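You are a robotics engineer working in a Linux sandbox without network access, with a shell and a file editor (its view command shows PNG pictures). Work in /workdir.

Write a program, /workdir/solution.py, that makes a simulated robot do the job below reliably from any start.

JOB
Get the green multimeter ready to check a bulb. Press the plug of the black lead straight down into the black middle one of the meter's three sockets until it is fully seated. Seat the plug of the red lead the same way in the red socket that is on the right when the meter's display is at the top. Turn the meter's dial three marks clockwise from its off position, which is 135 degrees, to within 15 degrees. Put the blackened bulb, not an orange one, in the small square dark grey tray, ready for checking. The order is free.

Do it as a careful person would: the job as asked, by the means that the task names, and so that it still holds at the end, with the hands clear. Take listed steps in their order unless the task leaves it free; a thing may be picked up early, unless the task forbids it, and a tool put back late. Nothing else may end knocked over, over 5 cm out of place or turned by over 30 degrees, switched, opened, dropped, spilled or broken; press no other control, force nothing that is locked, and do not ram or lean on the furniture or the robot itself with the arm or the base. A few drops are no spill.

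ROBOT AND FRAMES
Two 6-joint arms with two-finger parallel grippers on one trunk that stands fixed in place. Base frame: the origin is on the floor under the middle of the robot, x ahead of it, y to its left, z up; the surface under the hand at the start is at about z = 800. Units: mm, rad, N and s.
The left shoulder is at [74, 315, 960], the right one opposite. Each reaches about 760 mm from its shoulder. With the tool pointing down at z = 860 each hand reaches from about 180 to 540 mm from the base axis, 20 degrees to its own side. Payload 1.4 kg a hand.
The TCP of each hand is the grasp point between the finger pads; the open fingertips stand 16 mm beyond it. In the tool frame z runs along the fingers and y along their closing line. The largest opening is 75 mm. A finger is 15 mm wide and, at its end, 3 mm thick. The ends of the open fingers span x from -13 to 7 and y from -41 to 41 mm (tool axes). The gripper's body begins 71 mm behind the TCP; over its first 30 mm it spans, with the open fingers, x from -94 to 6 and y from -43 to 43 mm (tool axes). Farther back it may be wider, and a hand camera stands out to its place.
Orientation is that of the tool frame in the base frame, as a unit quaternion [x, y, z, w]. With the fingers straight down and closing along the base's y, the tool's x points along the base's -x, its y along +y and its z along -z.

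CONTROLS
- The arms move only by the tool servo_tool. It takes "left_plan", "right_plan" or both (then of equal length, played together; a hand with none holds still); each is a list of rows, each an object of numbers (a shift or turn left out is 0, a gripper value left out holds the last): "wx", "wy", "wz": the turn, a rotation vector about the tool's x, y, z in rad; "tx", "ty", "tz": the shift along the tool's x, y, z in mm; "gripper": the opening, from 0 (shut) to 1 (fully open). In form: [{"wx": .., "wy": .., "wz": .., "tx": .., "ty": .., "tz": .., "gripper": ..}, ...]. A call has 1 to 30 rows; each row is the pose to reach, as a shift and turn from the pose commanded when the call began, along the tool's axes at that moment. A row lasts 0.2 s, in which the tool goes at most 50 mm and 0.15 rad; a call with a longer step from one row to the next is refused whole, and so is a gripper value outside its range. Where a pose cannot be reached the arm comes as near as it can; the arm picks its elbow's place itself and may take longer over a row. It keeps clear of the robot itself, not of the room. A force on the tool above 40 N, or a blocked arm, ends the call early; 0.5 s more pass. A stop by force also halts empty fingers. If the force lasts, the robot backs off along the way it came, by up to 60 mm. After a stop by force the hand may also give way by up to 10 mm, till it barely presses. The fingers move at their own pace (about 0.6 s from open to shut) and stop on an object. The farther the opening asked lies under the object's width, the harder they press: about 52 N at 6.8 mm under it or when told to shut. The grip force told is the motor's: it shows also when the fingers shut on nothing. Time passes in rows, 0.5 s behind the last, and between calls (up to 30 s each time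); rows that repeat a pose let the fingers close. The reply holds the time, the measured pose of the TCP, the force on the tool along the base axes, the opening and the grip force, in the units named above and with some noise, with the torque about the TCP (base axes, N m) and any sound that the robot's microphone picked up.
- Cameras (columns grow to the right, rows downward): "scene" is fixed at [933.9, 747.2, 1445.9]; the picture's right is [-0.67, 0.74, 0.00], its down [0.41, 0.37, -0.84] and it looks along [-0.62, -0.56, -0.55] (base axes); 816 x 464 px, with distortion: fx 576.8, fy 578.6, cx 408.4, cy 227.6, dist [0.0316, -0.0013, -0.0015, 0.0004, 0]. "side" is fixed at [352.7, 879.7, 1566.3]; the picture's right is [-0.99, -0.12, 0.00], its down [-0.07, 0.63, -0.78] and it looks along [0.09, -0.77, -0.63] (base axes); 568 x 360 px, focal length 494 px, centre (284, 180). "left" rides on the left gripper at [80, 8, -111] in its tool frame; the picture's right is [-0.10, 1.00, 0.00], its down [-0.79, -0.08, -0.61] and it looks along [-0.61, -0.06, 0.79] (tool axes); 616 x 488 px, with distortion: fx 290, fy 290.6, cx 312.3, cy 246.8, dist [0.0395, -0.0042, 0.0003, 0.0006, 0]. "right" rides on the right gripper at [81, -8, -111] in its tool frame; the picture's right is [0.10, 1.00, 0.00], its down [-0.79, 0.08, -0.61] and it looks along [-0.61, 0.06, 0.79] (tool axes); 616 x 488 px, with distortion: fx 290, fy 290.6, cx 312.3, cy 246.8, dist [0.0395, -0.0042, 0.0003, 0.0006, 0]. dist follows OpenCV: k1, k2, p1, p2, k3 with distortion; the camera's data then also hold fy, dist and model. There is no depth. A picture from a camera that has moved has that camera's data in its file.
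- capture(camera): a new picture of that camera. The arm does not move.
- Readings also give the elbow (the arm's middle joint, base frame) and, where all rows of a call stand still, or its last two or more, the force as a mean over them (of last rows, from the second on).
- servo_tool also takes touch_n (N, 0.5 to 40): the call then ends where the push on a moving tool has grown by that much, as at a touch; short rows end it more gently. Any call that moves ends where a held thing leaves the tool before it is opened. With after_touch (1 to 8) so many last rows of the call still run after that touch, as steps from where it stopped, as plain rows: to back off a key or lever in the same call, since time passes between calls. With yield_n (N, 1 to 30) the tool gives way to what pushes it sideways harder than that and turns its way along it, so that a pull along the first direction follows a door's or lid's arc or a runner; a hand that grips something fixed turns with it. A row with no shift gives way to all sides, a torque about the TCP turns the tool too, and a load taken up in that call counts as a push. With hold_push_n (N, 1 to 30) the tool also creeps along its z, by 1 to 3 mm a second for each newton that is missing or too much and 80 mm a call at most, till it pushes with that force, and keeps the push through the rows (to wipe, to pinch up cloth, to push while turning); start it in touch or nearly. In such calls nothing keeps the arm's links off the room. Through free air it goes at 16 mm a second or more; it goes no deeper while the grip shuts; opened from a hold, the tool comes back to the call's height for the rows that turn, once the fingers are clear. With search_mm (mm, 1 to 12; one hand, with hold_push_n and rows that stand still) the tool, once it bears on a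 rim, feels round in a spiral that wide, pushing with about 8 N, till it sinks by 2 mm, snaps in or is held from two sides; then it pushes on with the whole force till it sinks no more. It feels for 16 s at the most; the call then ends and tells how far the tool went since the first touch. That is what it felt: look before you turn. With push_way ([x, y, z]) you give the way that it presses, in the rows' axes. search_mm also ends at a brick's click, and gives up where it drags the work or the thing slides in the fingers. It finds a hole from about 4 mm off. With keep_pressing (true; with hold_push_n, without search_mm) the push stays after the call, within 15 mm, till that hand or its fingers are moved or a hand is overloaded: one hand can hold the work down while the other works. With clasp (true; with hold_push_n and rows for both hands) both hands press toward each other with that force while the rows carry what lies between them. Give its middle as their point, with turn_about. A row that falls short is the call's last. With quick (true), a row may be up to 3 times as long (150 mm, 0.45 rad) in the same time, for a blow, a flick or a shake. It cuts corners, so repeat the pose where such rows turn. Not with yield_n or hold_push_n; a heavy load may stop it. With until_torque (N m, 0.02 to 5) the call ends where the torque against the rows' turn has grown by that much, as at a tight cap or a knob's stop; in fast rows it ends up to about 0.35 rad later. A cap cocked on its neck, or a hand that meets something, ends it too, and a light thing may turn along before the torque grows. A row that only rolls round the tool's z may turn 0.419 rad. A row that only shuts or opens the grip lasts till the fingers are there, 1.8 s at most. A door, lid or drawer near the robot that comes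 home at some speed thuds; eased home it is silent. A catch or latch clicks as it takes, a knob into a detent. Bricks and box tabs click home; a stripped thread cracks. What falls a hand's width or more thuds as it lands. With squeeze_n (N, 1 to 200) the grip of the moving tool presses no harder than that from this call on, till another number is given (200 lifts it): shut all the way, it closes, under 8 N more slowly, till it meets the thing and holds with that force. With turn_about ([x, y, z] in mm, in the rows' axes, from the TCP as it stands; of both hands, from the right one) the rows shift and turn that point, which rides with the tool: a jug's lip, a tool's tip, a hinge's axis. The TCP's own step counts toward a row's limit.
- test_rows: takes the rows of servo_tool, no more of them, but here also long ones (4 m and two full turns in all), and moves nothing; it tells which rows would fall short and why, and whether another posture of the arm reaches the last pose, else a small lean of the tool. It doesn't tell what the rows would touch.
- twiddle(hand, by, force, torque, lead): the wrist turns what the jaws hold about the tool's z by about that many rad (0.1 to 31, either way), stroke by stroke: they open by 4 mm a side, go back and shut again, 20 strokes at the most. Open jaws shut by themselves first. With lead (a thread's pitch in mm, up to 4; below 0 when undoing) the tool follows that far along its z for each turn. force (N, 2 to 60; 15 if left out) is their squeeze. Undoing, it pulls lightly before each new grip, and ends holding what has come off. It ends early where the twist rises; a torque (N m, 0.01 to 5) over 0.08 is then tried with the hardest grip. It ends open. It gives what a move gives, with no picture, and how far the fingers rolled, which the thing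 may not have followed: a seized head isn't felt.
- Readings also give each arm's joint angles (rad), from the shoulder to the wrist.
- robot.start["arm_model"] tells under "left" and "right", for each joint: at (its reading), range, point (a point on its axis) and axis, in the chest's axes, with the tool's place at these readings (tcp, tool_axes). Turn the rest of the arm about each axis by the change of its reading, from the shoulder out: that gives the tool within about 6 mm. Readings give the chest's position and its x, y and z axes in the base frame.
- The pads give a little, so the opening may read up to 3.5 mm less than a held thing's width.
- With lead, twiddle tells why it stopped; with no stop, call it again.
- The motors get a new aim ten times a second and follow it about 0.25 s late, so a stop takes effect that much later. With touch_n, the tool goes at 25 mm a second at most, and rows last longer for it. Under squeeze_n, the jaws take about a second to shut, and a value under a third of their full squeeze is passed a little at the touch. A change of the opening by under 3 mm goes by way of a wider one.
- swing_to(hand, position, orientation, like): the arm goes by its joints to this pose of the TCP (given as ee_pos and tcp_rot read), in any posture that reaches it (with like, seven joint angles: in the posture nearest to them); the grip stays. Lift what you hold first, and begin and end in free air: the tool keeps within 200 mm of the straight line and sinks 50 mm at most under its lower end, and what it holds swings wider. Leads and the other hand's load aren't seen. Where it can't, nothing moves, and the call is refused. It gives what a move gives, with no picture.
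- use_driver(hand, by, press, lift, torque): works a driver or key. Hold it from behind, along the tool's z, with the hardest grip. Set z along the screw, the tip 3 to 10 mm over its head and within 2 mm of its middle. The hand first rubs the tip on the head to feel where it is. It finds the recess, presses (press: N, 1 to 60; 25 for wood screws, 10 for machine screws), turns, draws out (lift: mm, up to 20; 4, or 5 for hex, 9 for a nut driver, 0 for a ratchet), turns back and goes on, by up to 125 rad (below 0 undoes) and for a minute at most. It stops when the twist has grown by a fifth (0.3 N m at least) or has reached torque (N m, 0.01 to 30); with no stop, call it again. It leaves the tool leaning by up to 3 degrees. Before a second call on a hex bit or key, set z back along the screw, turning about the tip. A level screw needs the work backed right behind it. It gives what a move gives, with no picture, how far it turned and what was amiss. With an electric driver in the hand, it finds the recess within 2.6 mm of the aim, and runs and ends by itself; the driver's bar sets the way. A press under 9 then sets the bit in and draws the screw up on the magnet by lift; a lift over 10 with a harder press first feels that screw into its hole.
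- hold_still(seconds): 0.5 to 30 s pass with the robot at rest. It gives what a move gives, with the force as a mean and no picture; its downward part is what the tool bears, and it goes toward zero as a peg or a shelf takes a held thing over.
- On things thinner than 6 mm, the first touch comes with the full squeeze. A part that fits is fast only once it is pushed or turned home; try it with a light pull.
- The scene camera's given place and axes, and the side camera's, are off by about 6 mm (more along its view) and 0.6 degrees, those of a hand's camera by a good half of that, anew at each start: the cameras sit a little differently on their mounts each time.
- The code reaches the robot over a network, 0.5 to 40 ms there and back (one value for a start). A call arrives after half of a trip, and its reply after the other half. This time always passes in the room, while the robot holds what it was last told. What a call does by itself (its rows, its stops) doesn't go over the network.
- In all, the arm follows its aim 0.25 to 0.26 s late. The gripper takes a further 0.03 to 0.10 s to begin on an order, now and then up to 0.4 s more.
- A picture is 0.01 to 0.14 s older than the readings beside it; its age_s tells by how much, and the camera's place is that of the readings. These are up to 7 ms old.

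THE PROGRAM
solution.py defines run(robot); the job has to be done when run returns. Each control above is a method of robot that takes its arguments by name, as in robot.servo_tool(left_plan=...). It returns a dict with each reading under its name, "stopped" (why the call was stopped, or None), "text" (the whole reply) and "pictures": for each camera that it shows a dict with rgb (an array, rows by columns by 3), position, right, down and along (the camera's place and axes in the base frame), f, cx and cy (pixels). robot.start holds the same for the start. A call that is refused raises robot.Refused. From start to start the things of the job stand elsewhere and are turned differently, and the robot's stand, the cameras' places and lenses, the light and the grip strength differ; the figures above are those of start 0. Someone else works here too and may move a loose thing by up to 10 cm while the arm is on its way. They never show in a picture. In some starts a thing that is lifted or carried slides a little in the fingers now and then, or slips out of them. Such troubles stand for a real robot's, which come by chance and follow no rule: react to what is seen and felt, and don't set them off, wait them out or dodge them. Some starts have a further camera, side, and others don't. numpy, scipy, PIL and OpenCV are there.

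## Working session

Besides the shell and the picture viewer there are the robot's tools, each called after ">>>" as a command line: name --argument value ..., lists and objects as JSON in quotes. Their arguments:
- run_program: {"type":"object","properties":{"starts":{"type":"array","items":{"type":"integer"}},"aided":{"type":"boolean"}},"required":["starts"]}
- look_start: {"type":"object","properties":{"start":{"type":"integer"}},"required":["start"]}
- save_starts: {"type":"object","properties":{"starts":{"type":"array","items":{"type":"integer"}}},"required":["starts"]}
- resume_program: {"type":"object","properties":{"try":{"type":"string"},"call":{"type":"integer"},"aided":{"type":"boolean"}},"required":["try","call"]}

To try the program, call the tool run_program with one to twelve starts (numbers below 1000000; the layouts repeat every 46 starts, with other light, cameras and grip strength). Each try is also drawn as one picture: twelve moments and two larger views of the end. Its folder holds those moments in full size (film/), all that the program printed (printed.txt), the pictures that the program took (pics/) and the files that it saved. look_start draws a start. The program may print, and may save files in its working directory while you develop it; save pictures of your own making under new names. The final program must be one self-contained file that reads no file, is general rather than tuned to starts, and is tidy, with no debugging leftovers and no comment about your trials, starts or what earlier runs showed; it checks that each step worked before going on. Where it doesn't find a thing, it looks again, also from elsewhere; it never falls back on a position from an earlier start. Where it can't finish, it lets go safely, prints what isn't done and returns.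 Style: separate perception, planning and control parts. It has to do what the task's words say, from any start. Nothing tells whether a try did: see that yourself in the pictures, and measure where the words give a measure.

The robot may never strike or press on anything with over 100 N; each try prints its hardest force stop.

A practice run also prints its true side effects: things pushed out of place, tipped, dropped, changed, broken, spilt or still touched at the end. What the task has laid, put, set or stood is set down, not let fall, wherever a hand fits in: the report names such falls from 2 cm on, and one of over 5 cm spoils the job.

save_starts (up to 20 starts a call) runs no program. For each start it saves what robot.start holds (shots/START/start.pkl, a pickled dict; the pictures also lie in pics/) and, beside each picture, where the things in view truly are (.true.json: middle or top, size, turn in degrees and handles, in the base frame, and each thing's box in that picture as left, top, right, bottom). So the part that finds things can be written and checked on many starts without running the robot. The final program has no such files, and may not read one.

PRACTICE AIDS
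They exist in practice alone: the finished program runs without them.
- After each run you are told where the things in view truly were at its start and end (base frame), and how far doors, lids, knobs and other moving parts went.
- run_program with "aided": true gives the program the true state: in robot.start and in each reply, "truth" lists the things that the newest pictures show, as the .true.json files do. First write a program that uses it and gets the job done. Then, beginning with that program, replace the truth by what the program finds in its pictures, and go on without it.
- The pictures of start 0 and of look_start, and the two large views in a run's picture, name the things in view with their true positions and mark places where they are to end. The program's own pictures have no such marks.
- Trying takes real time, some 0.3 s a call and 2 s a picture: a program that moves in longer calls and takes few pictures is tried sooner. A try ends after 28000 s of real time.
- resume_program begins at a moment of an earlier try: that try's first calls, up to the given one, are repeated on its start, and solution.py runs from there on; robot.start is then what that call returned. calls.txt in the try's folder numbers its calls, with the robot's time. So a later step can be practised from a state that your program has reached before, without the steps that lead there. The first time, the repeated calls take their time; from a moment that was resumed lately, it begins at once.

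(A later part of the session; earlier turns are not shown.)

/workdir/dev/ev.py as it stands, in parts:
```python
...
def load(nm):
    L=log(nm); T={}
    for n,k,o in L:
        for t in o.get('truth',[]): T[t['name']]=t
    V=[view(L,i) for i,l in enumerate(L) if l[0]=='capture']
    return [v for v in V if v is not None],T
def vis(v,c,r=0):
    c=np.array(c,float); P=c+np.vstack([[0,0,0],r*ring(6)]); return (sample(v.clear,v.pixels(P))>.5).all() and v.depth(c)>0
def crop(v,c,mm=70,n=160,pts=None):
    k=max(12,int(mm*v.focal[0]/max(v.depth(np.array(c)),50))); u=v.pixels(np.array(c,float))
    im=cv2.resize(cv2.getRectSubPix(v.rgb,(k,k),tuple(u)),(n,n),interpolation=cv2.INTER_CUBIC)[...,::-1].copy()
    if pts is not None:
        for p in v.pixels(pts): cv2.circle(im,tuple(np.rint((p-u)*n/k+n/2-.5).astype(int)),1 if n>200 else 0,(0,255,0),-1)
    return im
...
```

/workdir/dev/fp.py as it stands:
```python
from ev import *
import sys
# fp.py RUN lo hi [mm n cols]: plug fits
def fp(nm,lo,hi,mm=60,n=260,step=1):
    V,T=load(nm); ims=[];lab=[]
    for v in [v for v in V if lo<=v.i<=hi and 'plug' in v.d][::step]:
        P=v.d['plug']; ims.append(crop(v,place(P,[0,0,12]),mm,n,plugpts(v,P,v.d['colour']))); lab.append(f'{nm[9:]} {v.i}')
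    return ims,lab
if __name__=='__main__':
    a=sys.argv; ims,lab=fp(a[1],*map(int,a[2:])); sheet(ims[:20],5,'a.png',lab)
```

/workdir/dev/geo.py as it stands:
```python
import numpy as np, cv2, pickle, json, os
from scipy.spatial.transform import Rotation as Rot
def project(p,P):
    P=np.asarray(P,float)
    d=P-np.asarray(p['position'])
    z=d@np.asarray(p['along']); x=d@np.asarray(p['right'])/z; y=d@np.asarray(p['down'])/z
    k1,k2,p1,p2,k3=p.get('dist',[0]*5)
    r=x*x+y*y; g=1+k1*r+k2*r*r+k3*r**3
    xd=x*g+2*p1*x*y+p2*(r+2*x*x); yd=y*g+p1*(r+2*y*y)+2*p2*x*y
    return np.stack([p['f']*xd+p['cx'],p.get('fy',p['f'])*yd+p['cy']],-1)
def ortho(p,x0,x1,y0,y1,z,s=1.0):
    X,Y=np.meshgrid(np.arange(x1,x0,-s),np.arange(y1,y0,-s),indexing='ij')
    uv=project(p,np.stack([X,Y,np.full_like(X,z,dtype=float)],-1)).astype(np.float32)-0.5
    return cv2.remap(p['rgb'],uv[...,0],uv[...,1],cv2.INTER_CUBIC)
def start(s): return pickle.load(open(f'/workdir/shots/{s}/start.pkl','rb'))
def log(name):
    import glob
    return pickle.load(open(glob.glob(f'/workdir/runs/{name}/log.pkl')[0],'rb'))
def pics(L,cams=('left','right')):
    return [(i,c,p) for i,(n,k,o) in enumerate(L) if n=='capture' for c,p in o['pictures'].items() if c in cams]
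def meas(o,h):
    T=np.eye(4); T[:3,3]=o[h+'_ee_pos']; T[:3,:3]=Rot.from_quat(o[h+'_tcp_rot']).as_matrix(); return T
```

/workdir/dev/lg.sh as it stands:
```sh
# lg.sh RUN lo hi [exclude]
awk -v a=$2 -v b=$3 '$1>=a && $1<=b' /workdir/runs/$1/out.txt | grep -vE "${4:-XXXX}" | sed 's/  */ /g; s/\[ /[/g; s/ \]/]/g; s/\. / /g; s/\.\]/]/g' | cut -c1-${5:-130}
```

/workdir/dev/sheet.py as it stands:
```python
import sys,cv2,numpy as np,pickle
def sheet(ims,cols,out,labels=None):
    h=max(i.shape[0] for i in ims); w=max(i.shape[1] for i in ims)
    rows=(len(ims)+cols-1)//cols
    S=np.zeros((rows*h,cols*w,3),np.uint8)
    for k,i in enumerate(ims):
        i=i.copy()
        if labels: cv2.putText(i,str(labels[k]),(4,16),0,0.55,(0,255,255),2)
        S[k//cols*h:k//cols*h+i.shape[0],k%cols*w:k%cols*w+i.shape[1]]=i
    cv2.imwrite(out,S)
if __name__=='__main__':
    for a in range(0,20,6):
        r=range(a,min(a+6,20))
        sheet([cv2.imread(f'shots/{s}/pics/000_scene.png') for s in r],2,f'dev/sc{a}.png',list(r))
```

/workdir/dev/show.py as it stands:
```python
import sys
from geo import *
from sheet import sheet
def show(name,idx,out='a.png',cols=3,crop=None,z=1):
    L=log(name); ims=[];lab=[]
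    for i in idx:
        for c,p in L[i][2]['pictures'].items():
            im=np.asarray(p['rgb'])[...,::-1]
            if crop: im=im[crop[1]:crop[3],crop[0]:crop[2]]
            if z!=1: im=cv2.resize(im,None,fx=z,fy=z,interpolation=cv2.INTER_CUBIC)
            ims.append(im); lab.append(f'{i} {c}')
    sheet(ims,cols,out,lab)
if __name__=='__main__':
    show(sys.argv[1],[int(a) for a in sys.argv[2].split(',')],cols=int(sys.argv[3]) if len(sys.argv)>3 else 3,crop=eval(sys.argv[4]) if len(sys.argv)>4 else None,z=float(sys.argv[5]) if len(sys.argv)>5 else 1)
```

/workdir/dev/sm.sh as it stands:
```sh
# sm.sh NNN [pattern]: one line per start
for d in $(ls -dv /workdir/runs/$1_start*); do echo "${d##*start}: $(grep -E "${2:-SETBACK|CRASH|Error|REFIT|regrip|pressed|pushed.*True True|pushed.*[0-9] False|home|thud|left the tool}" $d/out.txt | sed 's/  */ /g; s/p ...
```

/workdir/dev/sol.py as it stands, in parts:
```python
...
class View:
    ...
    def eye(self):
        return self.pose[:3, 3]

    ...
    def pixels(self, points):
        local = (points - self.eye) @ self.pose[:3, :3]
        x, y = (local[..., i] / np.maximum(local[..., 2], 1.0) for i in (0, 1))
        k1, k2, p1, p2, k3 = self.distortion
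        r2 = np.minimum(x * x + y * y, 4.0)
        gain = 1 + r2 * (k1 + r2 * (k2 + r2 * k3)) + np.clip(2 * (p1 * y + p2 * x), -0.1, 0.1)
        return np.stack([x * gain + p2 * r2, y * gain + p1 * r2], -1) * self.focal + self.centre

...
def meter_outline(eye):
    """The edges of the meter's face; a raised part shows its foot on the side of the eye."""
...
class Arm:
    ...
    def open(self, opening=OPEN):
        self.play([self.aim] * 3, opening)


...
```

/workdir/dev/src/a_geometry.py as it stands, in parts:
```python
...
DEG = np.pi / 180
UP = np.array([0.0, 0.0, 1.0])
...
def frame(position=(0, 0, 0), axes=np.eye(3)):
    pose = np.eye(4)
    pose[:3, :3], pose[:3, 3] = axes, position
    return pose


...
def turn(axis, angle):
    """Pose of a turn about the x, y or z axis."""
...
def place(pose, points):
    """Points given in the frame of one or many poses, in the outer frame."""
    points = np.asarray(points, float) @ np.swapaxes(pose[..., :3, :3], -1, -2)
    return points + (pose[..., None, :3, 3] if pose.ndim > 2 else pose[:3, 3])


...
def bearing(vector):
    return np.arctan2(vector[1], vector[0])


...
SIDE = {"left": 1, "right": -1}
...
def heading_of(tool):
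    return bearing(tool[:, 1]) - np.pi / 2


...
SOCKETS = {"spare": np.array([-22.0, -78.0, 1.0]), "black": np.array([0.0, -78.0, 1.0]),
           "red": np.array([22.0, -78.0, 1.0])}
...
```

```bash
cd /workdir/dev; sh lg.sh 013_start54 48 101 "meter fit"; python show.py 013_start54 52,60,62,72,74,76,78,101 4
```

```text
50 TRUE red lead plug [491.0, -4.0, 854.0] -115.0 6
50 landed [0 0] [-0.7 0.6 -0.3]
51 TRUE red lead plug [488.0, -1.0, 849.0] -115.0 7
52 pressed [1.1 -0.4 -5.3]
52 regrip -246.9
62 spot_plug black 2 0.67 [668 -323 802 -37 -65 87] 0.56 [659 -193 801 1 -5 91]
62 plug grasp lean 33 skew 0 trail -180 tail -207
64 follow red 0.79 40 0.77 [-0.7 -0.1 1.7 0.5 0.9 0.3]
66 settled [0 0.9 2.4]
67 follow red 0.78 39 0.74 [0.9 0.1 1 0.3 1.4 0.1]
68 settled [-0.3 0.9 -0.5]
69 follow red 0.75 36 0.67 [-0.9 -0.6 -1.4 -0.6 0.6 -0]
72 settled [-0.2 0.9 -1.2]
73 grip left 9.1 56.2
74 TRUE green multimeter [442.0, 74.0, 826.0] 15.0 4
74 TRUE red lead plug [478.0, 8.0, 862.0] -117.0 8
75 follow red 0.52 15 0.48 [-2.9 -0.4 0.1 -0.6 3.4 -7.6]
76 TRUE green multimeter [446.0, 69.0, 837.0] 16.0 11
76 TRUE red lead plug [482.0, 6.0, 882.0] -115.0 9
77 follow red 0.48 15 0.45 [-0.7 -0.4 0.4 -0.6 0.1 -6.6]
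78 TRUE green multimeter [430.0, 92.0, 819.0] 11.0 0
78 TRUE red lead plug [460.0, 37.0, 906.0] -122.0 29
80 spot meter [432.5 85.1 834.5 1.6 0.9 11.2] 0.5
81 TRUE red lead plug [421.0, 62.0, 913.0] -122.0 30
83 TRUE red lead plug [463.0, 26.0, 880.0] -121.0 9
85 follow red 0.67 23 0.7 [0.3 -0.2 0.5 -0.2 -1 0.7]
86 TRUE red lead plug [459.0, 24.0, 866.0] -125.0 7
86 settled [-1.3 0.7 -1.2]
87 follow red 0.62 20 0.61 [-0.1 -0.1 -0 -0.1 0.1 -0.4]
88 TRUE red lead plug [461.0, 26.0, 858.0] -123.0 7
90 settled [-2.2 1.2 -1.7]
91 follow red 0.55 17 0.5 [1.4 -0.1 0.2 -0.3 -2.6 1.7]
94 TRUE red lead plug [463.0, 19.0, 862.0] -124.0 5
97 TRUE red lead plug [461.0, 23.0, 852.0] -124.0 7
97 landed [0 0] [-0.4 -0.7 -3.6]
99 pressed [-0.3 -0.6 -6.4]
100 TRUE red lead plug [460.0, 26.0, 843.0] -124.0 7
100 reply heard: snap
100 pushed 12 True True 72.32
101 home [1.3 -0 -11.1]
```

View /workdir/dev/a.png

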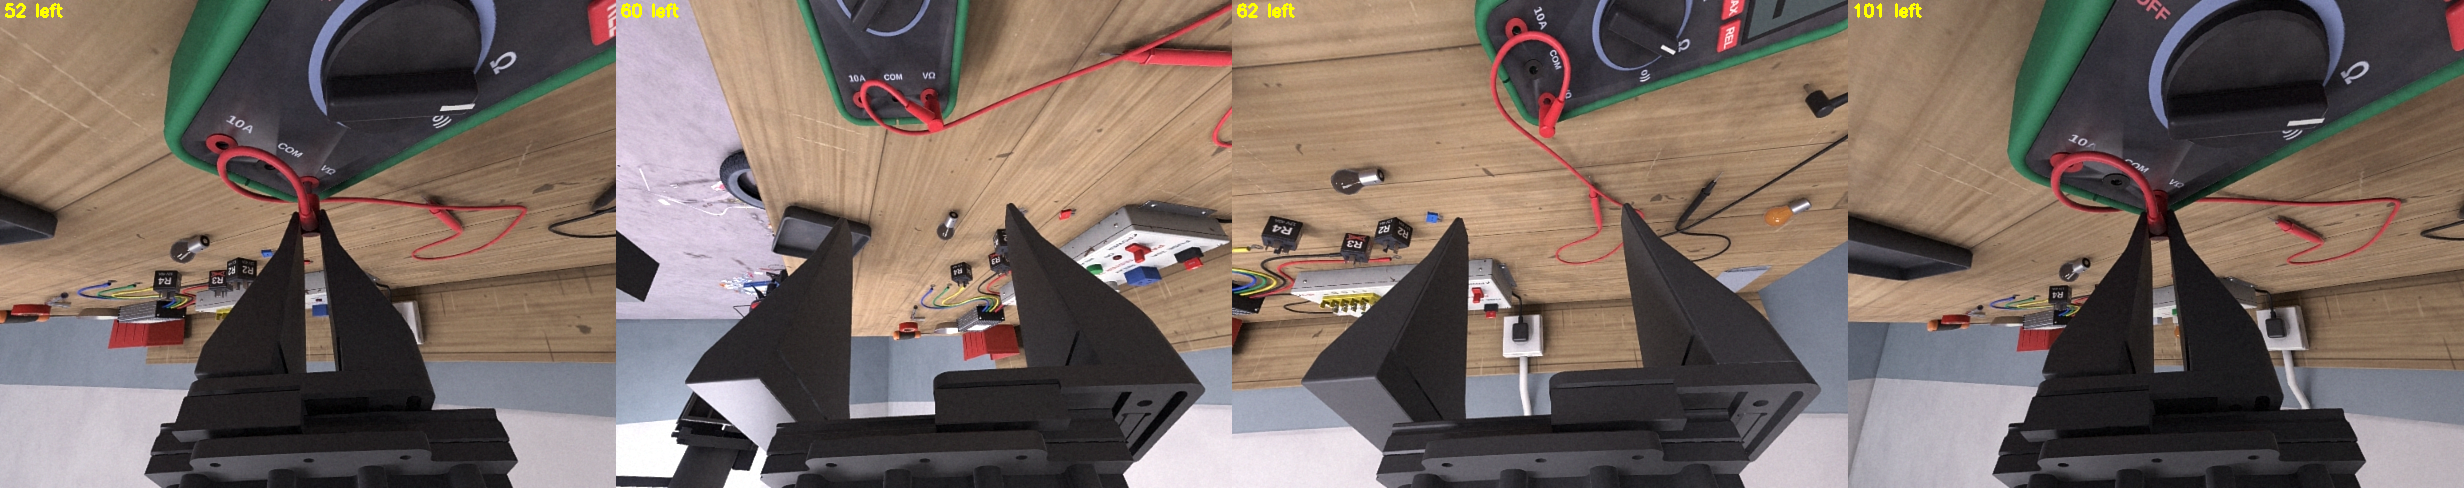

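```bash
cd /workdir/dev; sh lg.sh 013_start53 76 135 "meter fit|settled"; python fp.py 013_start53 85 230
```

```text
79 STEP the black plug is not seated
80 spot_plug black 1 0.95 [596 308 802 -1 -2 119] 0.94 [596 309 801 -1 -2 119]
84 spot_plug black 2 0.94 [606 326 799 -2 -2 120] 0.94 [606 326 799 -2 -3 121]
84 plug grasp lean 37 skew 0 trail 180 tail 120
86 follow black 0.89 46 0.85 [3 -2.1 1.9 0.8 1.4 -0.4]
88 follow black 0.93 46 0.94 [-0.6 0.2 -1.1 0.1 1.8 -0.4]
92 follow black 0.76 36 0.64 [2.3 -0.8 -0.2 0.1 -0.3 -0.1]
96 grip left 9.0 56.5
97 TRUE black lead plug [589.0, 329.0, 872.0] -150.0 2
98 follow black 0.65 26 0.6 [3.2 0.3 -0.9 0.2 -4.1 8.9]
99 TRUE black lead plug [449.0, -41.0, 874.0] -180.0 2
100 follow black 0.5 24 0.47 [3.4 0.3 -2 0.1 -0 11.4]
101 TRUE black lead plug [447.0, -44.0, 862.0] 180.0 2
102 follow black 0.5 26 0.49 [3.5 0.5 0.4 0.6 -5.3 3.6]
103 TRUE black lead plug [447.0, -45.0, 855.0] 179.0 2
106 follow black 0.57 29 0.63 [1.7 0.3 0.3 0.2 -2.3 8.7]
108 landed [0 0] [-1.1 -0.6 1.1]
110 pressed [-2.1 -1.7 1.7]
114 follow black 0.55 29 0.59 [1.2 0.2 0 0.1 -2.1 8.9]
118 landed [2 0] [1.4 -1.4 1.2]
120 pressed [-0.5 -1.5 1.7]
124 follow black 0.54 30 0.58 [1.6 0.2 0.2 -0.1 -2.5 15.9]
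130 landed [2.2 0] [0.4 -2.7 1.2]
132 pressed [-1 -2.2 1.7]
```

View /workdir/dev/a.png

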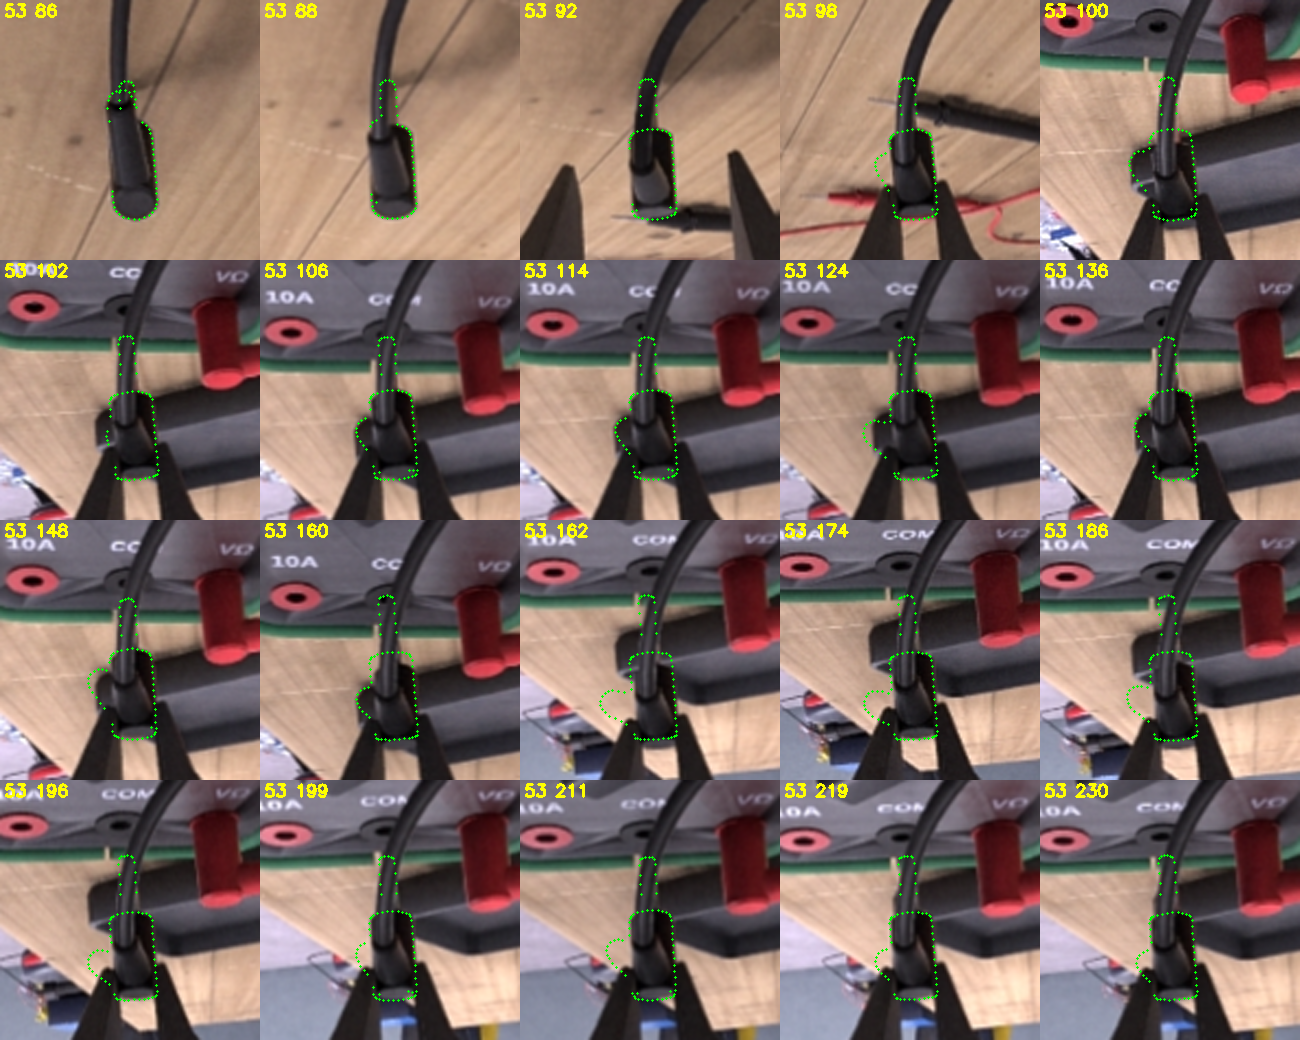

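```bash
cd /workdir/dev; cat ev.py geo.py | head -70; python - <<'E'
from geo import *
L=log('013_start53')
for i in (0,86,96,110,120,132,170,207):
    for t in L[i][2].get('truth',[]):
        if 'plug' in t['name'] or 'meter' in t['name'] or 'socket' in t['name']:
            if i in(0,110) or 'black lead plug' in t['name']: print(i,{k:v for k,v in t.items() if k not in('box','boxes')})
E
```

```text
from sol import *
from geo import *
from sheet import sheet
import glob,time
np.set_printoptions(suppress=True,precision=2,linewidth=200)
def view(L,i):
    o=L[i][2]; c,p=list(o['pictures'].items())[0]; d=o.get('dbg')
    if not d: return None
    v=View(p,d['pose']); v.clear=np.unpackbits(d['clear'])[:v.clear.size].reshape(v.clear.shape).astype(np.float32); v.cam=c; v.i=i; v.d=d; return v
def load(nm):
    L=log(nm); T={}
    for n,k,o in L:
        for t in o.get('truth',[]): T[t['name']]=t
    V=[view(L,i) for i,l in enumerate(L) if l[0]=='capture']
    return [v for v in V if v is not None],T
def vis(v,c,r=0):
    c=np.array(c,float); P=c+np.vstack([[0,0,0],r*ring(6)]); return (sample(v.clear,v.pixels(P))>.5).all() and v.depth(c)>0
def crop(v,c,mm=70,n=160,pts=None):
    k=max(12,int(mm*v.focal[0]/max(v.depth(np.array(c)),50))); u=v.pixels(np.array(c,float))
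    im=cv2.resize(cv2.getRectSubPix(v.rgb,(k,k),tuple(u)),(n,n),interpolation=cv2.INTER_CUBIC)[...,::-1].copy()
    if pts is not None:
        for p in v.pixels(pts): cv2.circle(im,tuple(np.rint((p-u)*n/k+n/2-.5).astype(int)),1 if n>200 else 0,(0,255,0),-1)
    return im
def plugpts(v,P,col='red'):
    H=P@frame(PLUG_HEAD); return place(H,plug_outline(col,'black',place(inv(H),v.eye)).points)
def barrel(t): a=t['yaw']*DEG-np.pi/2; return np.array(t['centre'])*[1,1,0]+[0,0,825]
import numpy as np, cv2, pickle, json, os
from scipy.spatial.transform import Rotation as Rot
def project(p,P):
    P=np.asarray(P,float)
    d=P-np.asarray(p['position'])
    z=d@np.asarray(p['along']); x=d@np.asarray(p['right'])/z; y=d@np.asarray(p['down'])/z
    k1,k2,p1,p2,k3=p.get('dist',[0]*5)
    r=x*x+y*y; g=1+k1*r+k2*r*r+k3*r**3
    xd=x*g+2*p1*x*y+p2*(r+2*x*x); yd=y*g+p1*(r+2*y*y)+2*p2*x*y
    return np.stack([p['f']*xd+p['cx'],p.get('fy',p['f'])*yd+p['cy']],-1)
def ortho(p,x0,x1,y0,y1,z,s=1.0):
    X,Y=np.meshgrid(np.arange(x1,x0,-s),np.arange(y1,y0,-s),indexing='ij')
    uv=project(p,np.stack([X,Y,np.full_like(X,z,dtype=float)],-1)).astype(np.float32)-0.5
    return cv2.remap(p['rgb'],uv[...,0],uv[...,1],cv2.INTER_CUBIC)
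def start(s): return pickle.load(open(f'/workdir/shots/{s}/start.pkl','rb'))
def log(name):
    import glob
    return pickle.load(open(glob.glob(f'/workdir/runs/{name}/log.pkl')[0],'rb'))
def pics(L,cams=('left','right')):
    return [(i,c,p) for i,(n,k,o) in enumerate(L) if n=='capture' for c,p in o['pictures'].items() if c in cams]
def meas(o,h):
    T=np.eye(4); T[:3,3]=o[h+'_ee_pos']; T[:3,:3]=Rot.from_quat(o[h+'_tcp_rot']).as_matrix(); return T
86 {'name': 'black lead plug', 'centre': [590.0, 329.0, 816.0], 'size': [10.0, 27.0, 32.0], 'yaw': -150.0, 'tilt': 2, 'foot_top_z': [800.0, 832.0]}
96 {'name': 'black lead plug', 'centre': [591.0, 329.0, 816.0], 'size': [10.0, 27.0, 32.0], 'yaw': -150.0, 'tilt': 1, 'foot_top_z': [800.0, 832.0]}
110 {'name': 'black lead plug', 'centre': [449.0, -48.0, 853.0], 'size': [10.0, 27.0, 32.0], 'yaw': 179.0, 'tilt': 3, 'foot_top_z': [836.0, 870.0]}
110 {'name': 'green multimeter', 'centre': [468.0, 28.0, 819.0], 'size': [101.0, 198.0, 38.0], 'yaw': -15.0, 'tilt': 0, 'foot_top_z': [800.0, 838.0]}
110 {'name': 'red lead plug', 'centre': [477.0, -53.0, 841.0], 'size': [10.0, 27.0, 32.0], 'yaw': 89.0, 'tilt': 1, 'foot_top_z': [824.0, 857.0]}
110 {'name': 'green multimeter dial', 'centre': [464.0, 12.0, 843.0], 'handles': [[464.0, 12.0, 847.0]], 'moves': 'turns', 'axis': [0.0, 0.0, -1.0], 'pivot': [464.0, 12.0, 840.0], 'now': 134.9, 'shut_open': [0.0, 180.0]}
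110 {'name': 'green multimeter max button', 'centre': [483.0, 51.0, 840.0], 'moves': 'slides', 'axis': [0.0, 0.0, -1.0], 'now': -0.0, 'shut_open': [0.0, 2.0]}
110 {'name': 'green multimeter light button', 'centre': [467.0, 56.0, 840.0], 'moves': 'slides', 'axis': [0.0, 0.0, -1.0], 'now': -0.0, 'shut_open': [0.0, 2.0]}
110 {'name': 'green multimeter rel button', 'centre': [500.0, 47.0, 840.0], 'moves': 'slides', 'axis': [0.0, 0.0, -1.0], 'now': -0.0, 'shut_open': [0.0, 2.0]}
110 {'name': 'green multimeter hold button', 'centre': [451.0, 60.0, 840.0], 'moves': 'slides', 'axis': [0.0, 0.0, -1.0], 'now': -0.0, 'shut_open': [0.0, 2.0]}
120 {'name': 'black lead plug', 'centre': [449.0, -46.0, 853.0], 'size': [10.0, 27.0, 32.0], 'yaw': 179.0, 'tilt': 2, 'foot_top_z': [837.0, 870.0]}
132 {'name': 'black lead plug', 'centre': [449.0, -47.0, 853.0], 'size': [10.0, 27.0, 32.0], 'yaw': 179.0, 'tilt': 2, 'foot_top_z': [837.0, 870.0]}
170 {'name': 'black lead plug', 'centre': [447.0, -51.0, 852.0], 'size': [10.0, 27.0, 32.0], 'yaw': 179.0, 'tilt': 9, 'foot_top_z': [834.0, 870.0]}
207 {'name': 'black lead plug', 'centre': [447.0, -49.0, 852.0], 'size': [10.0, 27.0, 32.0], 'yaw': 173.0, 'tilt': 9, 'foot_top_z': [834.0, 870.0]}
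```

```bash
cd /workdir/dev; ls ../runs | tr '\n' ' '; cat > ih.py <<'E'
# in-hand error of each plug take: truth at first press against estimate
from ev import *
import re,sys
def ttip(t):
    a=(t['yaw']+270)*DEG; return np.array(t['centre'])-8.4*np.array([np.cos(a),np.sin(a),0])   # barrel axis at mid height (16)
def takes(nm):
    L=log(nm); txt=open(f'../runs/{nm}/out.txt').read().split('\n'); res=[]
    g=None
    for l in txt:
        w=l.split()
        if 'plug grasp' in l: g=dict(at=int(w[0]),lean=int(w[4]),skew=int(w[6]),trail=int(w[8]) if len(w)>8 else 0,press=[])
        elif g and 'grip left' in l and 'grip' not in g: g['grip']=int(w[0]); g['w']=float(w[3]); res.append(g)
        elif g and ' pressed' in l: g['press'].append(int(w[0]))
    return L,res
def truth(L,i,name):
    for t in L[i][2].get('truth',[]):
        if t['name']==name: return t
if __name__=='__main__':
  for d in sorted(sum((glob.glob(f'../runs/{r}_start*') for r in sys.argv[1:]),[])):
    nm=d.split('/')[-1]; L,res=takes(nm)
    for g in res:
        fs=[i for i in range(g['at']+1,g['grip']) if 'plug' in L[i][2].get('dbg',{})]
        if not fs or not g['press']: continue
        d0=L[fs[-1]][2]['dbg']; col=d0['colour']; t=truth(L,fs[-1],col+' lead plug')
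        pre=inv(d0['tool'])@d0['plug']
        i=g['press'][0]; j=max(k for k in range(i) if L[k][2].get('dbg',{}).get('seen') is not None)
        dj=L[j][2]['dbg']; tp,tm=truth(L,j,col+' lead plug'),truth(L,j,'green multimeter')
        if not(t and tp and tm): continue
        M=frame((*tm['centre'][:2],838))@turn('z',bearing(dj['meter'][:,0])); M=frame((*tm['centre'][:2],838))@turn('z',tm['yaw']*DEG)
        tool=M@inv(dj['seen']); R=turn('z',-heading_of(tool))[:3,:3]; R0=turn('z',-heading_of(d0['tool']))[:3,:3]
        print(nm[:3],nm[9:],col[0],'lean',g['lean'],'sk',g['skew'],'tr',g['trail'],'w',g['w'],'inhand',(R@(ttip(tp)-place(tool@pre,16*UP))).round(1),'abs',*[(R0@(ttip(t)-place(L[k][2]['dbg'][key],16*UP))).round(0)[[0,2]] for k,key in ((fs[0],'expected'),(fs[-1],'plug'))],'meter',(M-dj['meter'])[:2,3].round())
E
python ih.py 011 012 013 | sed 's/  */ /g; s/\[ /[/g; s/ \]/]/g; s/\. / /g; s/\.\]/]/g'
```

```text
002_start1 004_start3 005_start10 005_start14 005_start2 005_start7 006_start7 007_start16 008_start16 009_start16 009_start62 010_start0 010_start1 010_start11 010_start12 010_start14 010_start20 010_start31 010_start32 010_start5 010_start6 010_start7 010_start9 011_start0 011_start16 011_start2 011_start3 012_start0 012_start1 012_start11 012_start12 012_start13 012_start14 012_start4 012_start5 012_start6 012_start7 012_start8 012_start9 013_start52 013_start53 013_start54 013_start55 013_start57 013_start58 013_start59 013_start60 013_start66 013_start78 011 0 r lean 29 sk -180 tr 0 w 8.9 inhand [1.1 0.2 -0.2] abs [-11 -0] [-7 -1] meter [-19 4]
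011 0 b lean 33 sk -180 tr 0 w 8.9 inhand [3.5 0.9 -1.4] abs [-6 -2] [-3 -1] meter [-18 4]
011 16 r lean 29 sk 0 tr 0 w 8.8 inhand [-0.2 -1.5 0.3] abs [-4 -1] [-5 1] meter [-8 -6]
011 16 b lean 41 sk 0 tr 0 w 9.0 inhand [0.4 0.6 -2] abs [-9 -3] [-9 -2] meter [-8 -6]
011 2 r lean 29 sk 0 tr 0 w 8.9 inhand [-1.5 0.3 0.9] abs [6 0] [2 1] meter [-6 -6]
011 2 b lean 25 sk -180 tr 0 w 8.9 inhand [2.1 -0.5 -0.2] abs [8 -1] [8 -0] meter [-7 -5]
011 3 r lean 25 sk 0 tr 0 w 8.7 inhand [-0.9 0.6 1.3] abs [1 -3] [-1 -2] meter [4 -0]
011 3 b lean 33 sk -180 tr 0 w 8.7 inhand [3.1 -0.6 -0.4] abs [6 -4] [9 -1] meter [5 -0]
012 0 r lean 25 sk 20 tr 0 w 8.9 inhand [1.8 0 -1.6] abs [6 1] [2 1] meter [-17 3]
012 0 b lean 41 sk 0 tr -180 w 9.2 inhand [4.5 1.4 0.1] abs [-4 -1] [-1 -1] meter [-18 3]
012 1 r lean 13 sk -20 tr 0 w 8.9 inhand [3.4 -0.8 -1.5] abs [-11 -0] [-6 -2] meter [4 -12]
012 1 b lean 17 sk 10 tr 0 w 8.9 inhand [1 -0.3 -3.4] abs [8 -3] [10 -1] meter [3 -10]
012 12 r lean 37 sk 0 tr -180 w 8.9 inhand [-1.6 2.2 0] abs [8 -2] [13 -3] meter [3 -12]
012 4 r lean 29 sk 0 tr 0 w 8.8 inhand [-0.5 0.6 0.7] abs [-13 -0] [-14 2] meter [-9 14]
012 4 b lean 33 sk 0 tr 180 w 8.8 inhand [2.3 -0.3 0.3] abs [-11 -3] [-10 -0] meter [-9 14]
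012 5 r lean 13 sk 0 tr -180 w 9.0 inhand [0.4 2.4 0.9] abs [-6 2] [-5 0] meter [-4 3]
012 5 b lean 25 sk 0 tr 0 w 9.0 inhand [0.3 -1.3 0.4] abs [-2 -0] [-6 3] meter [-4 3]
012 7 r lean 33 sk 0 tr 0 w 8.8 inhand [-2 0.9 0.5] abs [-9 -0] [-11 0] meter [-12 -6]
012 8 r lean 41 sk 0 tr -180 w 8.8 inhand [0.2 2 1.3] abs [-3 -2] [-4 -1] meter [-5 -3]
012 9 r lean 29 sk 0 tr 0 w 8.8 inhand [-0.2 -0.2 0.7] abs [-1 0] [-0 -1] meter [3 -1]
012 9 b lean 29 sk 0 tr 0 w 8.8 inhand [0.7 -1.8 -0.7] abs [0 -1] [2 -1] meter [3 -1]
013 53 r lean 33 sk 0 tr 0 w 9.0 inhand [1 0.6 -0.5] abs [-11 -1] [-12 -1] meter [-14 -3]
013 53 b lean 37 sk 0 tr 180 w 9.0 inhand [7.9 -2 -8.7] abs [-2 1] [4 0] meter [-15 -2]
013 53 b lean 33 sk 0 tr 180 w 9.0 inhand [3.2 -2.1 -2.2] abs [8 -4] [6 -0] meter [-15 -2]
013 53 b lean 33 sk 0 tr 180 w 9.0 inhand [6 -2 -2.1] abs [10 -4] [7 -0] meter [-15 -1]
013 54 r lean 37 sk 0 tr -180 w 8.8 inhand [1.9 -0.1 0.2] abs [-4 -1] [-2 -1] meter [-8 -2]
013 54 r lean 33 sk 0 tr -180 w 9.1 inhand [0.8 1.2 3.5] abs [-5 2] [-5 1] meter [-10 -1]
013 54 b lean 13 sk -30 tr 0 w 8.8 inhand [2 -1.6 -0.5] abs [-2 -2] [-1 -1] meter [-9 0]
013 55 b lean 29 sk 0 tr 0 w 9.0 inhand [1.9 -0.1 -0.5] abs [1 -1] [1 -1] meter [3 -1]
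013 57 b lean 41 sk 0 tr 0 w 8.9 inhand [-4.7 0.6 2.8] abs [-11 -2] [-17 3] meter [-9 11]
013 58 r lean 37 sk 0 tr -180 w 8.9 inhand [2.4 -0.3 0.1] abs [8 -3] [16 -3] meter [4 -13]
013 58 r lean 41 sk 0 tr -180 w 8.9 inhand [3.2 -0.6 0.4] abs [1 1] [4 0] meter [4 -11]
013 59 b lean 49 sk 30 tr 0 w 9.0 inhand [-1.9 1.1 4.8] abs [15 -1] [14 2] meter [-5 -11]
013 60 r lean 49 sk 0 tr -180 w 9.0 inhand [2.6 0.8 1.6] abs [0 -2] [0 -1] meter [-7 -6]
013 60 b lean 41 sk 0 tr 0 w 9.0 inhand [2.4 -1.7 -0.1] abs [-4 -2] [-2 1] meter [-7 -1]
013 66 r lean 21 sk -10 tr 0 w 8.8 inhand [-0.4 -0.5 -1.2] abs [2 -0] [4 -0] meter [12 -0]
013 66 b lean 25 sk 0 tr 0 w 8.8 inhand [0.1 0.1 -0.3] abs [16 -2] [15 3] meter [11 2]
013 78 r lean 45 sk 0 tr 0 w 9.0 inhand [-0.8 0.6 0.2] abs [5 -0] [1 2] meter [3 2]
013 78 b lean 45 sk 0 tr 0 w 9.0 inhand [-1.7 0.1 0] abs [-1 -0] [-6 -2] meter [3 2]
```

```bash
cd /workdir/dev; sh lg.sh 013_start53 96 135 "follow|TRUE" | head -30; python - <<'E'
from ev import *
V,T=load('013_start53'); ims=[];lab=[]
for v in V:
    if v.i in (100,106,110,278):
        im=v.rgb[...,::-1].copy()
        for M,c in ((v.d['meter'],(0,255,255)),(v.d['tool']@v.d['seen'] if v.d['seen'] is not None else None,(0,255,0))):
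            if M is None: continue
            for p in v.pixels(place(M,meter_outline(place(inv(M),v.eye)).points)): cv2.circle(im,tuple(np.rint(p).astype(int)),1,c,-1)
        ims.append(im[:300]); lab.append(str(v.i))
sheet(ims,2,'a.png',lab)
E
```

```text
96 grip left 9.0 56.5
98 meter fit 160 0.82 [0.4 -1.8 -0.5 0 -0.2 -0.2]
100 meter fit 51 0.75 [-1 -2.3 -1.1 -1.9 -0 -0.2]
101 settled [0.1 1.3 -2]
102 meter fit 51 0.68 [0.5 -0.6 -1 -0.6 -0.2 -0.1]
105 settled [0.6 0.8 -2.7]
106 meter fit 52 0.66 [0.4 0.5 0.1 0.1 -0.2 -0.1]
108 landed [0 0] [-1.1 -0.6 1.1]
110 meter fit 51 0.65 [-1 0 -1 0.2 0.1 0.1]
110 pressed [-2.1 -1.7 1.7]
113 settled [-0.6 1.1 0.5]
114 meter fit 50 0.64 [-0.3 -1.2 -0.3 -0.3 0.1 -0]
118 landed [2 0] [1.4 -1.4 1.2]
120 meter fit 49 0.62 [-0.6 1 -0.8 0.3 0 0.1]
120 pressed [-0.5 -1.5 1.7]
123 settled [0.2 -0.1 -0.4]
124 meter fit 51 0.65 [-0.2 -0.1 0 0 -0 -0.1]
130 landed [2.2 0] [0.4 -2.7 1.2]
132 meter fit 51 0.65 [0 1.7 -0.7 0.3 -0 0.1]
132 pressed [-1 -2.2 1.7]
135 settled [0 0.8 0.5]
```

View /workdir/dev/a.png

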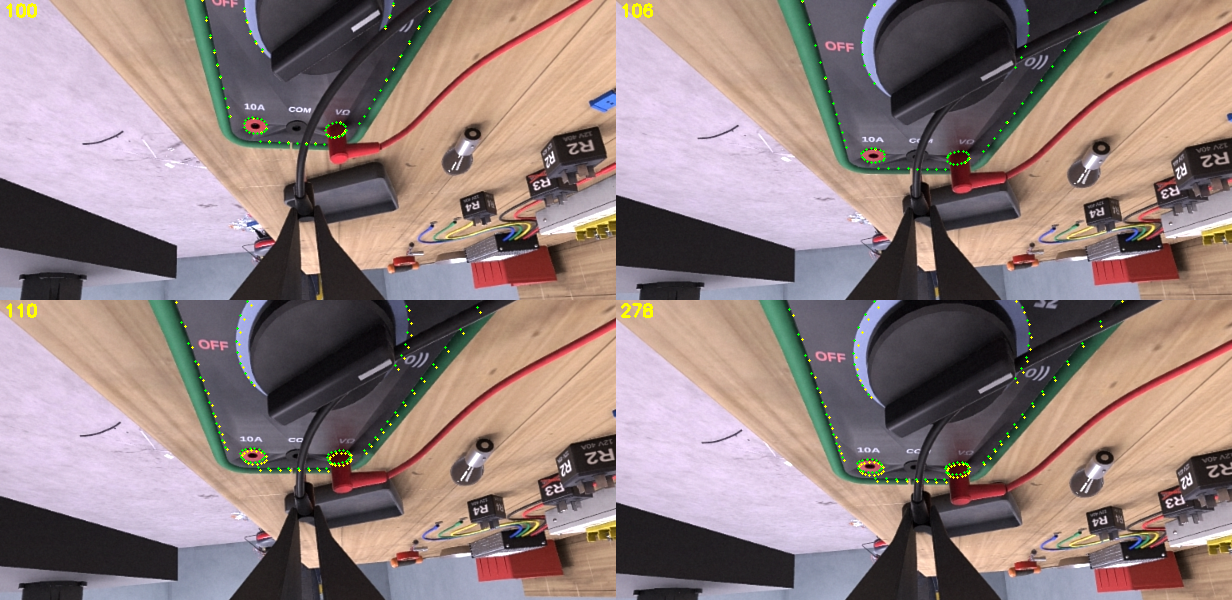

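```bash
cd /workdir/dev; sh sm.sh 012 "plug grasp|SETBACK|CRASH|home|STEP the b" | sed 's/plug grasp //g; s/ is not seated//g' | cut -c1-330; python - <<'E'
from ev import *
ims=[];lab=[]
for nm in ['012_start%d'%s for s in(5,6,7,8,11,12,13,14)]+['013_start%d'%s for s in(52,54,57,58,59,55,66)]:
    V,T=load(nm)
    c=[v for v in V if v.cam in SIDE and v.d.get('seen') is not None and vis(v,place(v.d['meter'],SOCKETS['black']),10) and (v.eye[2]-838)/norm(v.eye-place(v.d['meter'],SOCKETS['black']))>0.6]
    v=c[-1]; ims.append(crop(v,place(v.d['meter'],SOCKETS['black']),130,280)); lab.append(nm[:3]+' '+nm[9:]+' '+str(v.i))
sheet(ims,5,'a.png',lab)
E
```

```text
0: 43 SETBACK the red plug was not found;52 lean 25 skew 20 trail 0 tail -121;92 lean 41 skew 0 trail -180 tail -114;160 SETBACK the fingers missed the bulb;196 SETBACK the right hand met something;
1: 32 lean 13 skew -20 trail 0 tail 99;97 lean 17 skew 10 trail 0 tail -127;
4: 32 lean 29 skew 0 trail 0 tail -89;69 lean 33 skew 0 trail 180 tail 181;
5: 47 lean 13 skew 0 trail -180 tail -182;97 lean 25 skew 0 trail 0 tail -75;
6: 48 lean 37 skew 40 trail 0 tail -150;88 lean 37 skew 0 trail 0 tail 25;101 SETBACK the black socket is out of reach;109 lean 37 skew 0 trail 0 tail 25;232 SETBACK the black plug did not find its socket;
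7: 47 lean 33 skew 0 trail 0 tail -16;144 SETBACK the black plug has fallen over;157 lean 33 skew 0 trail 180 tail 120;
8: 26 lean 41 skew 0 trail -180 tail -238;
9: 50 lean 29 skew 0 trail 0 tail 49;89 lean 29 skew 0 trail 0 tail 41;187 SETBACK the black plug did not find its socket;216 SETBACK no place to look from;
11: 49 lean 45 skew 0 trail -180 tail -202;57 SETBACK the red plug is no longer where it was;66 lean 45 skew 0 trail -180 tail -201;75 SETBACK the red plug is no longer where it was;102 lean 37 skew 0 trail 0 tail -82;
12: 50 lean 37 skew 0 trail -180 tail -201;140 SETBACK no place to look from;154 SETBACK no place to look from;
13: 49 lean 33 skew 0 trail -180 tail -188;
14: 51 lean 49 skew 0 trail -180 tail -213;Traceback (most recent call last):
  File "<stdin>", line 6, in <module>
IndexError: list index out of range
```

View /workdir/dev/a.png

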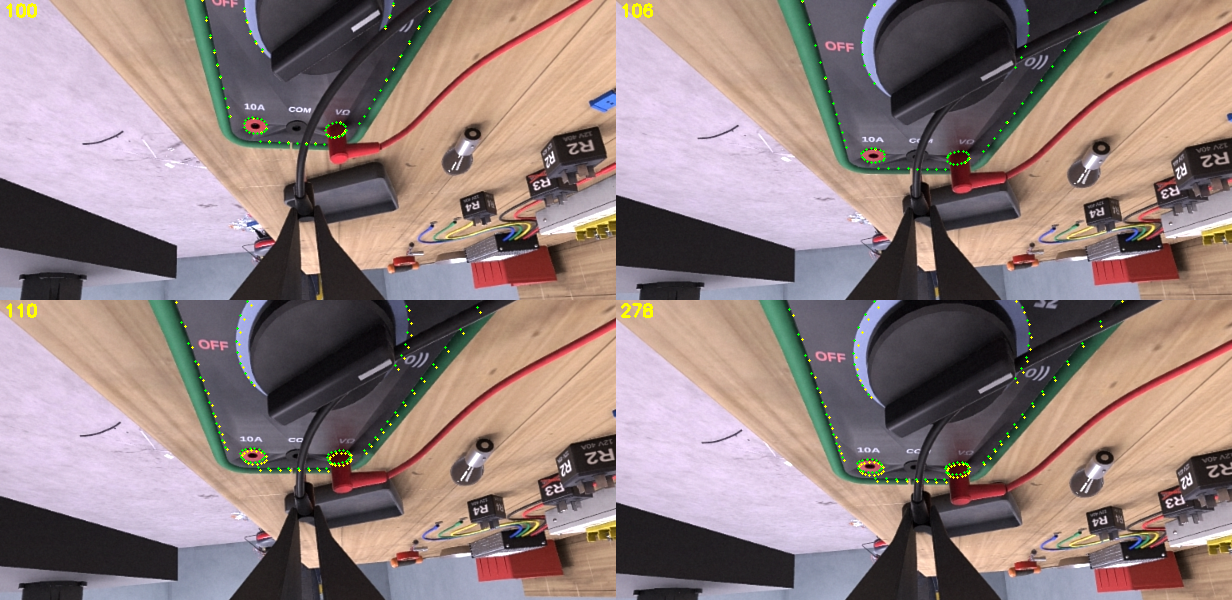

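```bash
cd /workdir/dev; python - <<'E'
from ev import *
ims=[];lab=[]
for nm in ['012_start%d'%s for s in(5,6,8,12,13,14)]+['013_start%d'%s for s in(52,54,57,58,59,66)]:
    V,T=load(nm)
    c=[v for v in V if v.cam in SIDE and v.d.get('seen') is not None and vis(v,place(v.d['meter'],SOCKETS['black']),10) and (v.eye[2]-838)/norm(v.eye-place(v.d['meter'],SOCKETS['black']))>0.45]
    if not c: continue
    v=c[-1]; ims.append(crop(v,place(v.d['meter'],SOCKETS['black']),130,260)); lab.append(nm[:3]+' '+nm[9:]+' '+str(v.i))
sheet(ims,6,'a.png',lab)
E
```

```text
(no output)
```

View /workdir/dev/a.png

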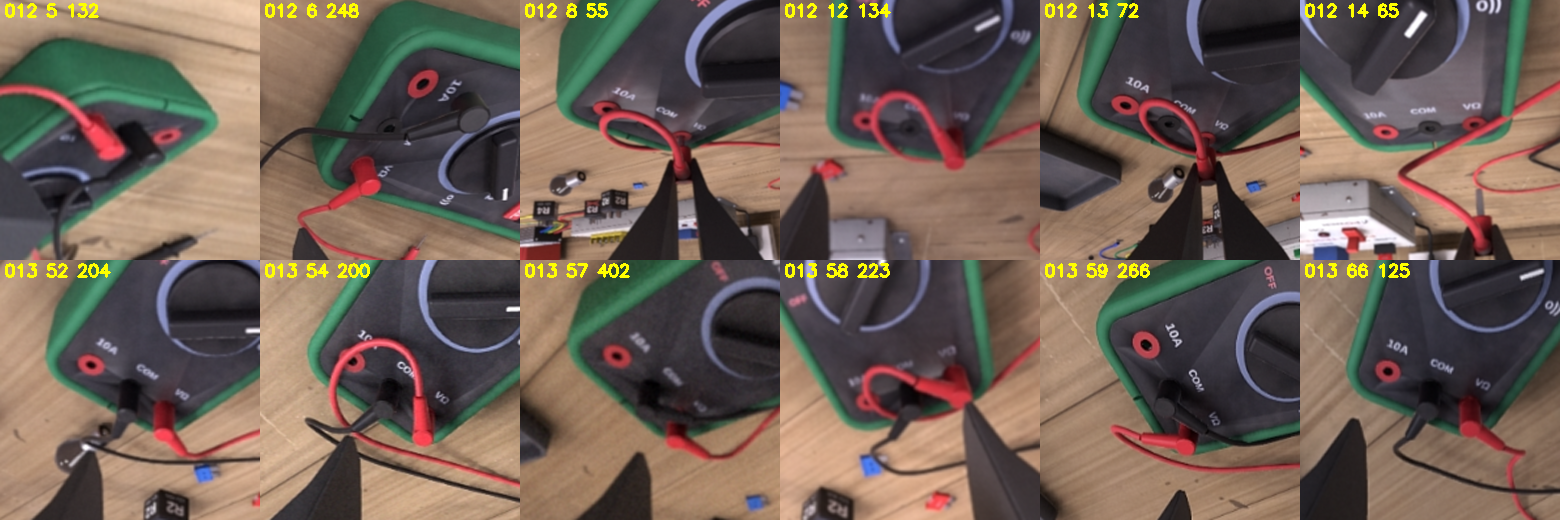

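```bash
cd /workdir/dev; sh lg.sh 013_start60 352 370 "meter fit"; echo; sh lg.sh 013_start78 100 110 "meter fit" 200;  python - <<'E'
from ev import *
for nm,rg in (('013_start60',range(361,369)),('013_start78',range(102,110))):
  L=log(nm)
  for i in rg:
    n,k,o=L[i]
    if n=='capture': continue
    tr={t['name']:t for t in o.get('truth',[])}
    print(i,len(k.get('left_plan',[])),np.array(o['left_ee_pos']).round(),o['left_contact_force'],o['left_gripper_width'],np.array(o['left_joint angles'])[[0,1,3,4,5,6]].round(2),[(tr[x]['centre'],tr[x]['tilt']) for x in tr if x=='green multimeter'])
E
```

```text
352 follow black 0.79 31 0.97 [1.5 -0.2 -0.4 -0 -1.4 -12.8]
353 TRUE black lead plug [576.0, -8.0, 861.0] 98.0 6
354 TRUE black lead plug [573.0, -8.0, 853.0] 98.0 6
355 TRUE black lead plug [574.0, -10.0, 864.0] 98.0 6
355 settled [-8.4 4.4 5.5]
356 follow black 0.58 19 0.58 [-0.8 -0.3 0.2 -0.4 0.8 -6]
357 TRUE black lead plug [583.0, -15.0, 859.0] 98.0 4
358 TRUE black lead plug [587.0, -18.0, 869.0] 98.0 4
360 TRUE black lead plug [584.0, -15.0, 850.0] 98.0 4
360 landed [0 0] [1.4 -0.6 -5]
362 pressed [1.8 0.5 -8.1]
363 TRUE black lead plug [583.0, -13.0, 840.0] 98.0 5
363 reply heard: snap
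363 pushed 12 True True 105.47
364 home [0.1 0.1 -14]
367 TRUE black lead plug [557.0, 11.0, 841.0] 104.0 1
367 TRUE green multimeter [474.0, -14.0, 819.0] 107.0 0
367 TRUE red bench probe [607.0, 65.0, 805.0] -165.0 4
368 STEP the blackened bulb is not in the tray

101 TRUE red lead plug [652.0, 45.0, 849.0] 60.0 5
101 landed [0 0] [1.4 -0.2 -6]
103 pressed [0.9 0.1 -7.3]
104 pushed 12 True False 106.69
105 TRUE red lead plug [653.0, 44.0, 841.0] 59.0 4
105 reply heard: snap stopped in row 4 (left hand): the arm was blocked; the commanded pose is now the measured one
105 pushed 15 False True 0.0
106 home [-0.2 0.1 -13.5]
108 reply left hand out of reach, approached as far as the arm can: row 1 (row 1: the arm can't take that pose from this posture; short by 0.0 mm and 0.052 rad)
110 STEP the black plug is not seated
361 17 [574. -11. 862.] [-9.4, 5.5, 3.2] 9.0 [0.6  1.18 0.52 0.94 1.96 0.71] [([497.0, -27.0, 819.0], 0)]
363 16 [573.  -9. 853.] [-2.6, 1.4, 14.6] 9.0 [0.6  1.3  0.3  1.08 1.96 0.71] [([497.0, -27.0, 819.0], 0)]
365 9 [575. -10. 856.] [1.0, -1.2, 8.6] 9.0 [0.61 1.26 0.37 1.03 1.97 0.71] [([497.0, -27.0, 819.0], 0)]
366 3 [573.  -9. 852.] [-3.9, 1.8, 6.4] 18.9 [0.61 1.28 0.35 1.05 1.97 0.71] [([497.0, -27.0, 819.0], 0)]
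367 7 [528.  18. 894.] [-6.3, 5.1, -1.9] 18.9 [0.61 1.12 0.47 1.24 1.96 0.71] [([474.0, -14.0, 819.0], 0)]
368 3 [528.  18. 902.] [1.3, -0.6, 1.3] 74.8 [0.61 1.12 0.44 1.26 1.96 0.71] [([474.0, -14.0, 819.0], 0)]
102 18 [642.  52. 870.] [-1.4, -0.6, 4.9] 9.0 [ 0.38  1.08  0.76  0.56  1.43 -0.12] [([564.0, 34.0, 819.0], 0)]
104 6 [639.  52. 864.] [-8.2, 3.9, 11.2] 9.0 [ 0.38  1.06  0.82  0.53  1.44 -0.12] [([564.0, 34.0, 819.0], 0)]
105 4 [644.  50. 866.] [-1.7, 0.6, 0.9] 9.0 [ 0.38  1.07  0.81  0.51  1.43 -0.12] [([566.0, 33.0, 819.0], 0)]
107 3 [643.  50. 865.] [-9.9, 4.6, 0.7] 9.0 [ 0.38  1.07  0.81  0.52  1.44 -0.12] [([565.0, 33.0, 819.0], 0)]
108 3 [643.  50. 866.] [-2.4, 1.1, -0.2] 18.7 [ 0.38  1.07  0.8   0.52  1.44 -0.12] [([565.0, 33.0, 819.0], 0)]
109 4 [634.  54. 890.] [-1.2, 1.1, -2.3] 18.7 [ 0.38  1.01  0.82  0.58  1.44 -0.12] [([565.0, 33.0, 819.0], 0)]
```

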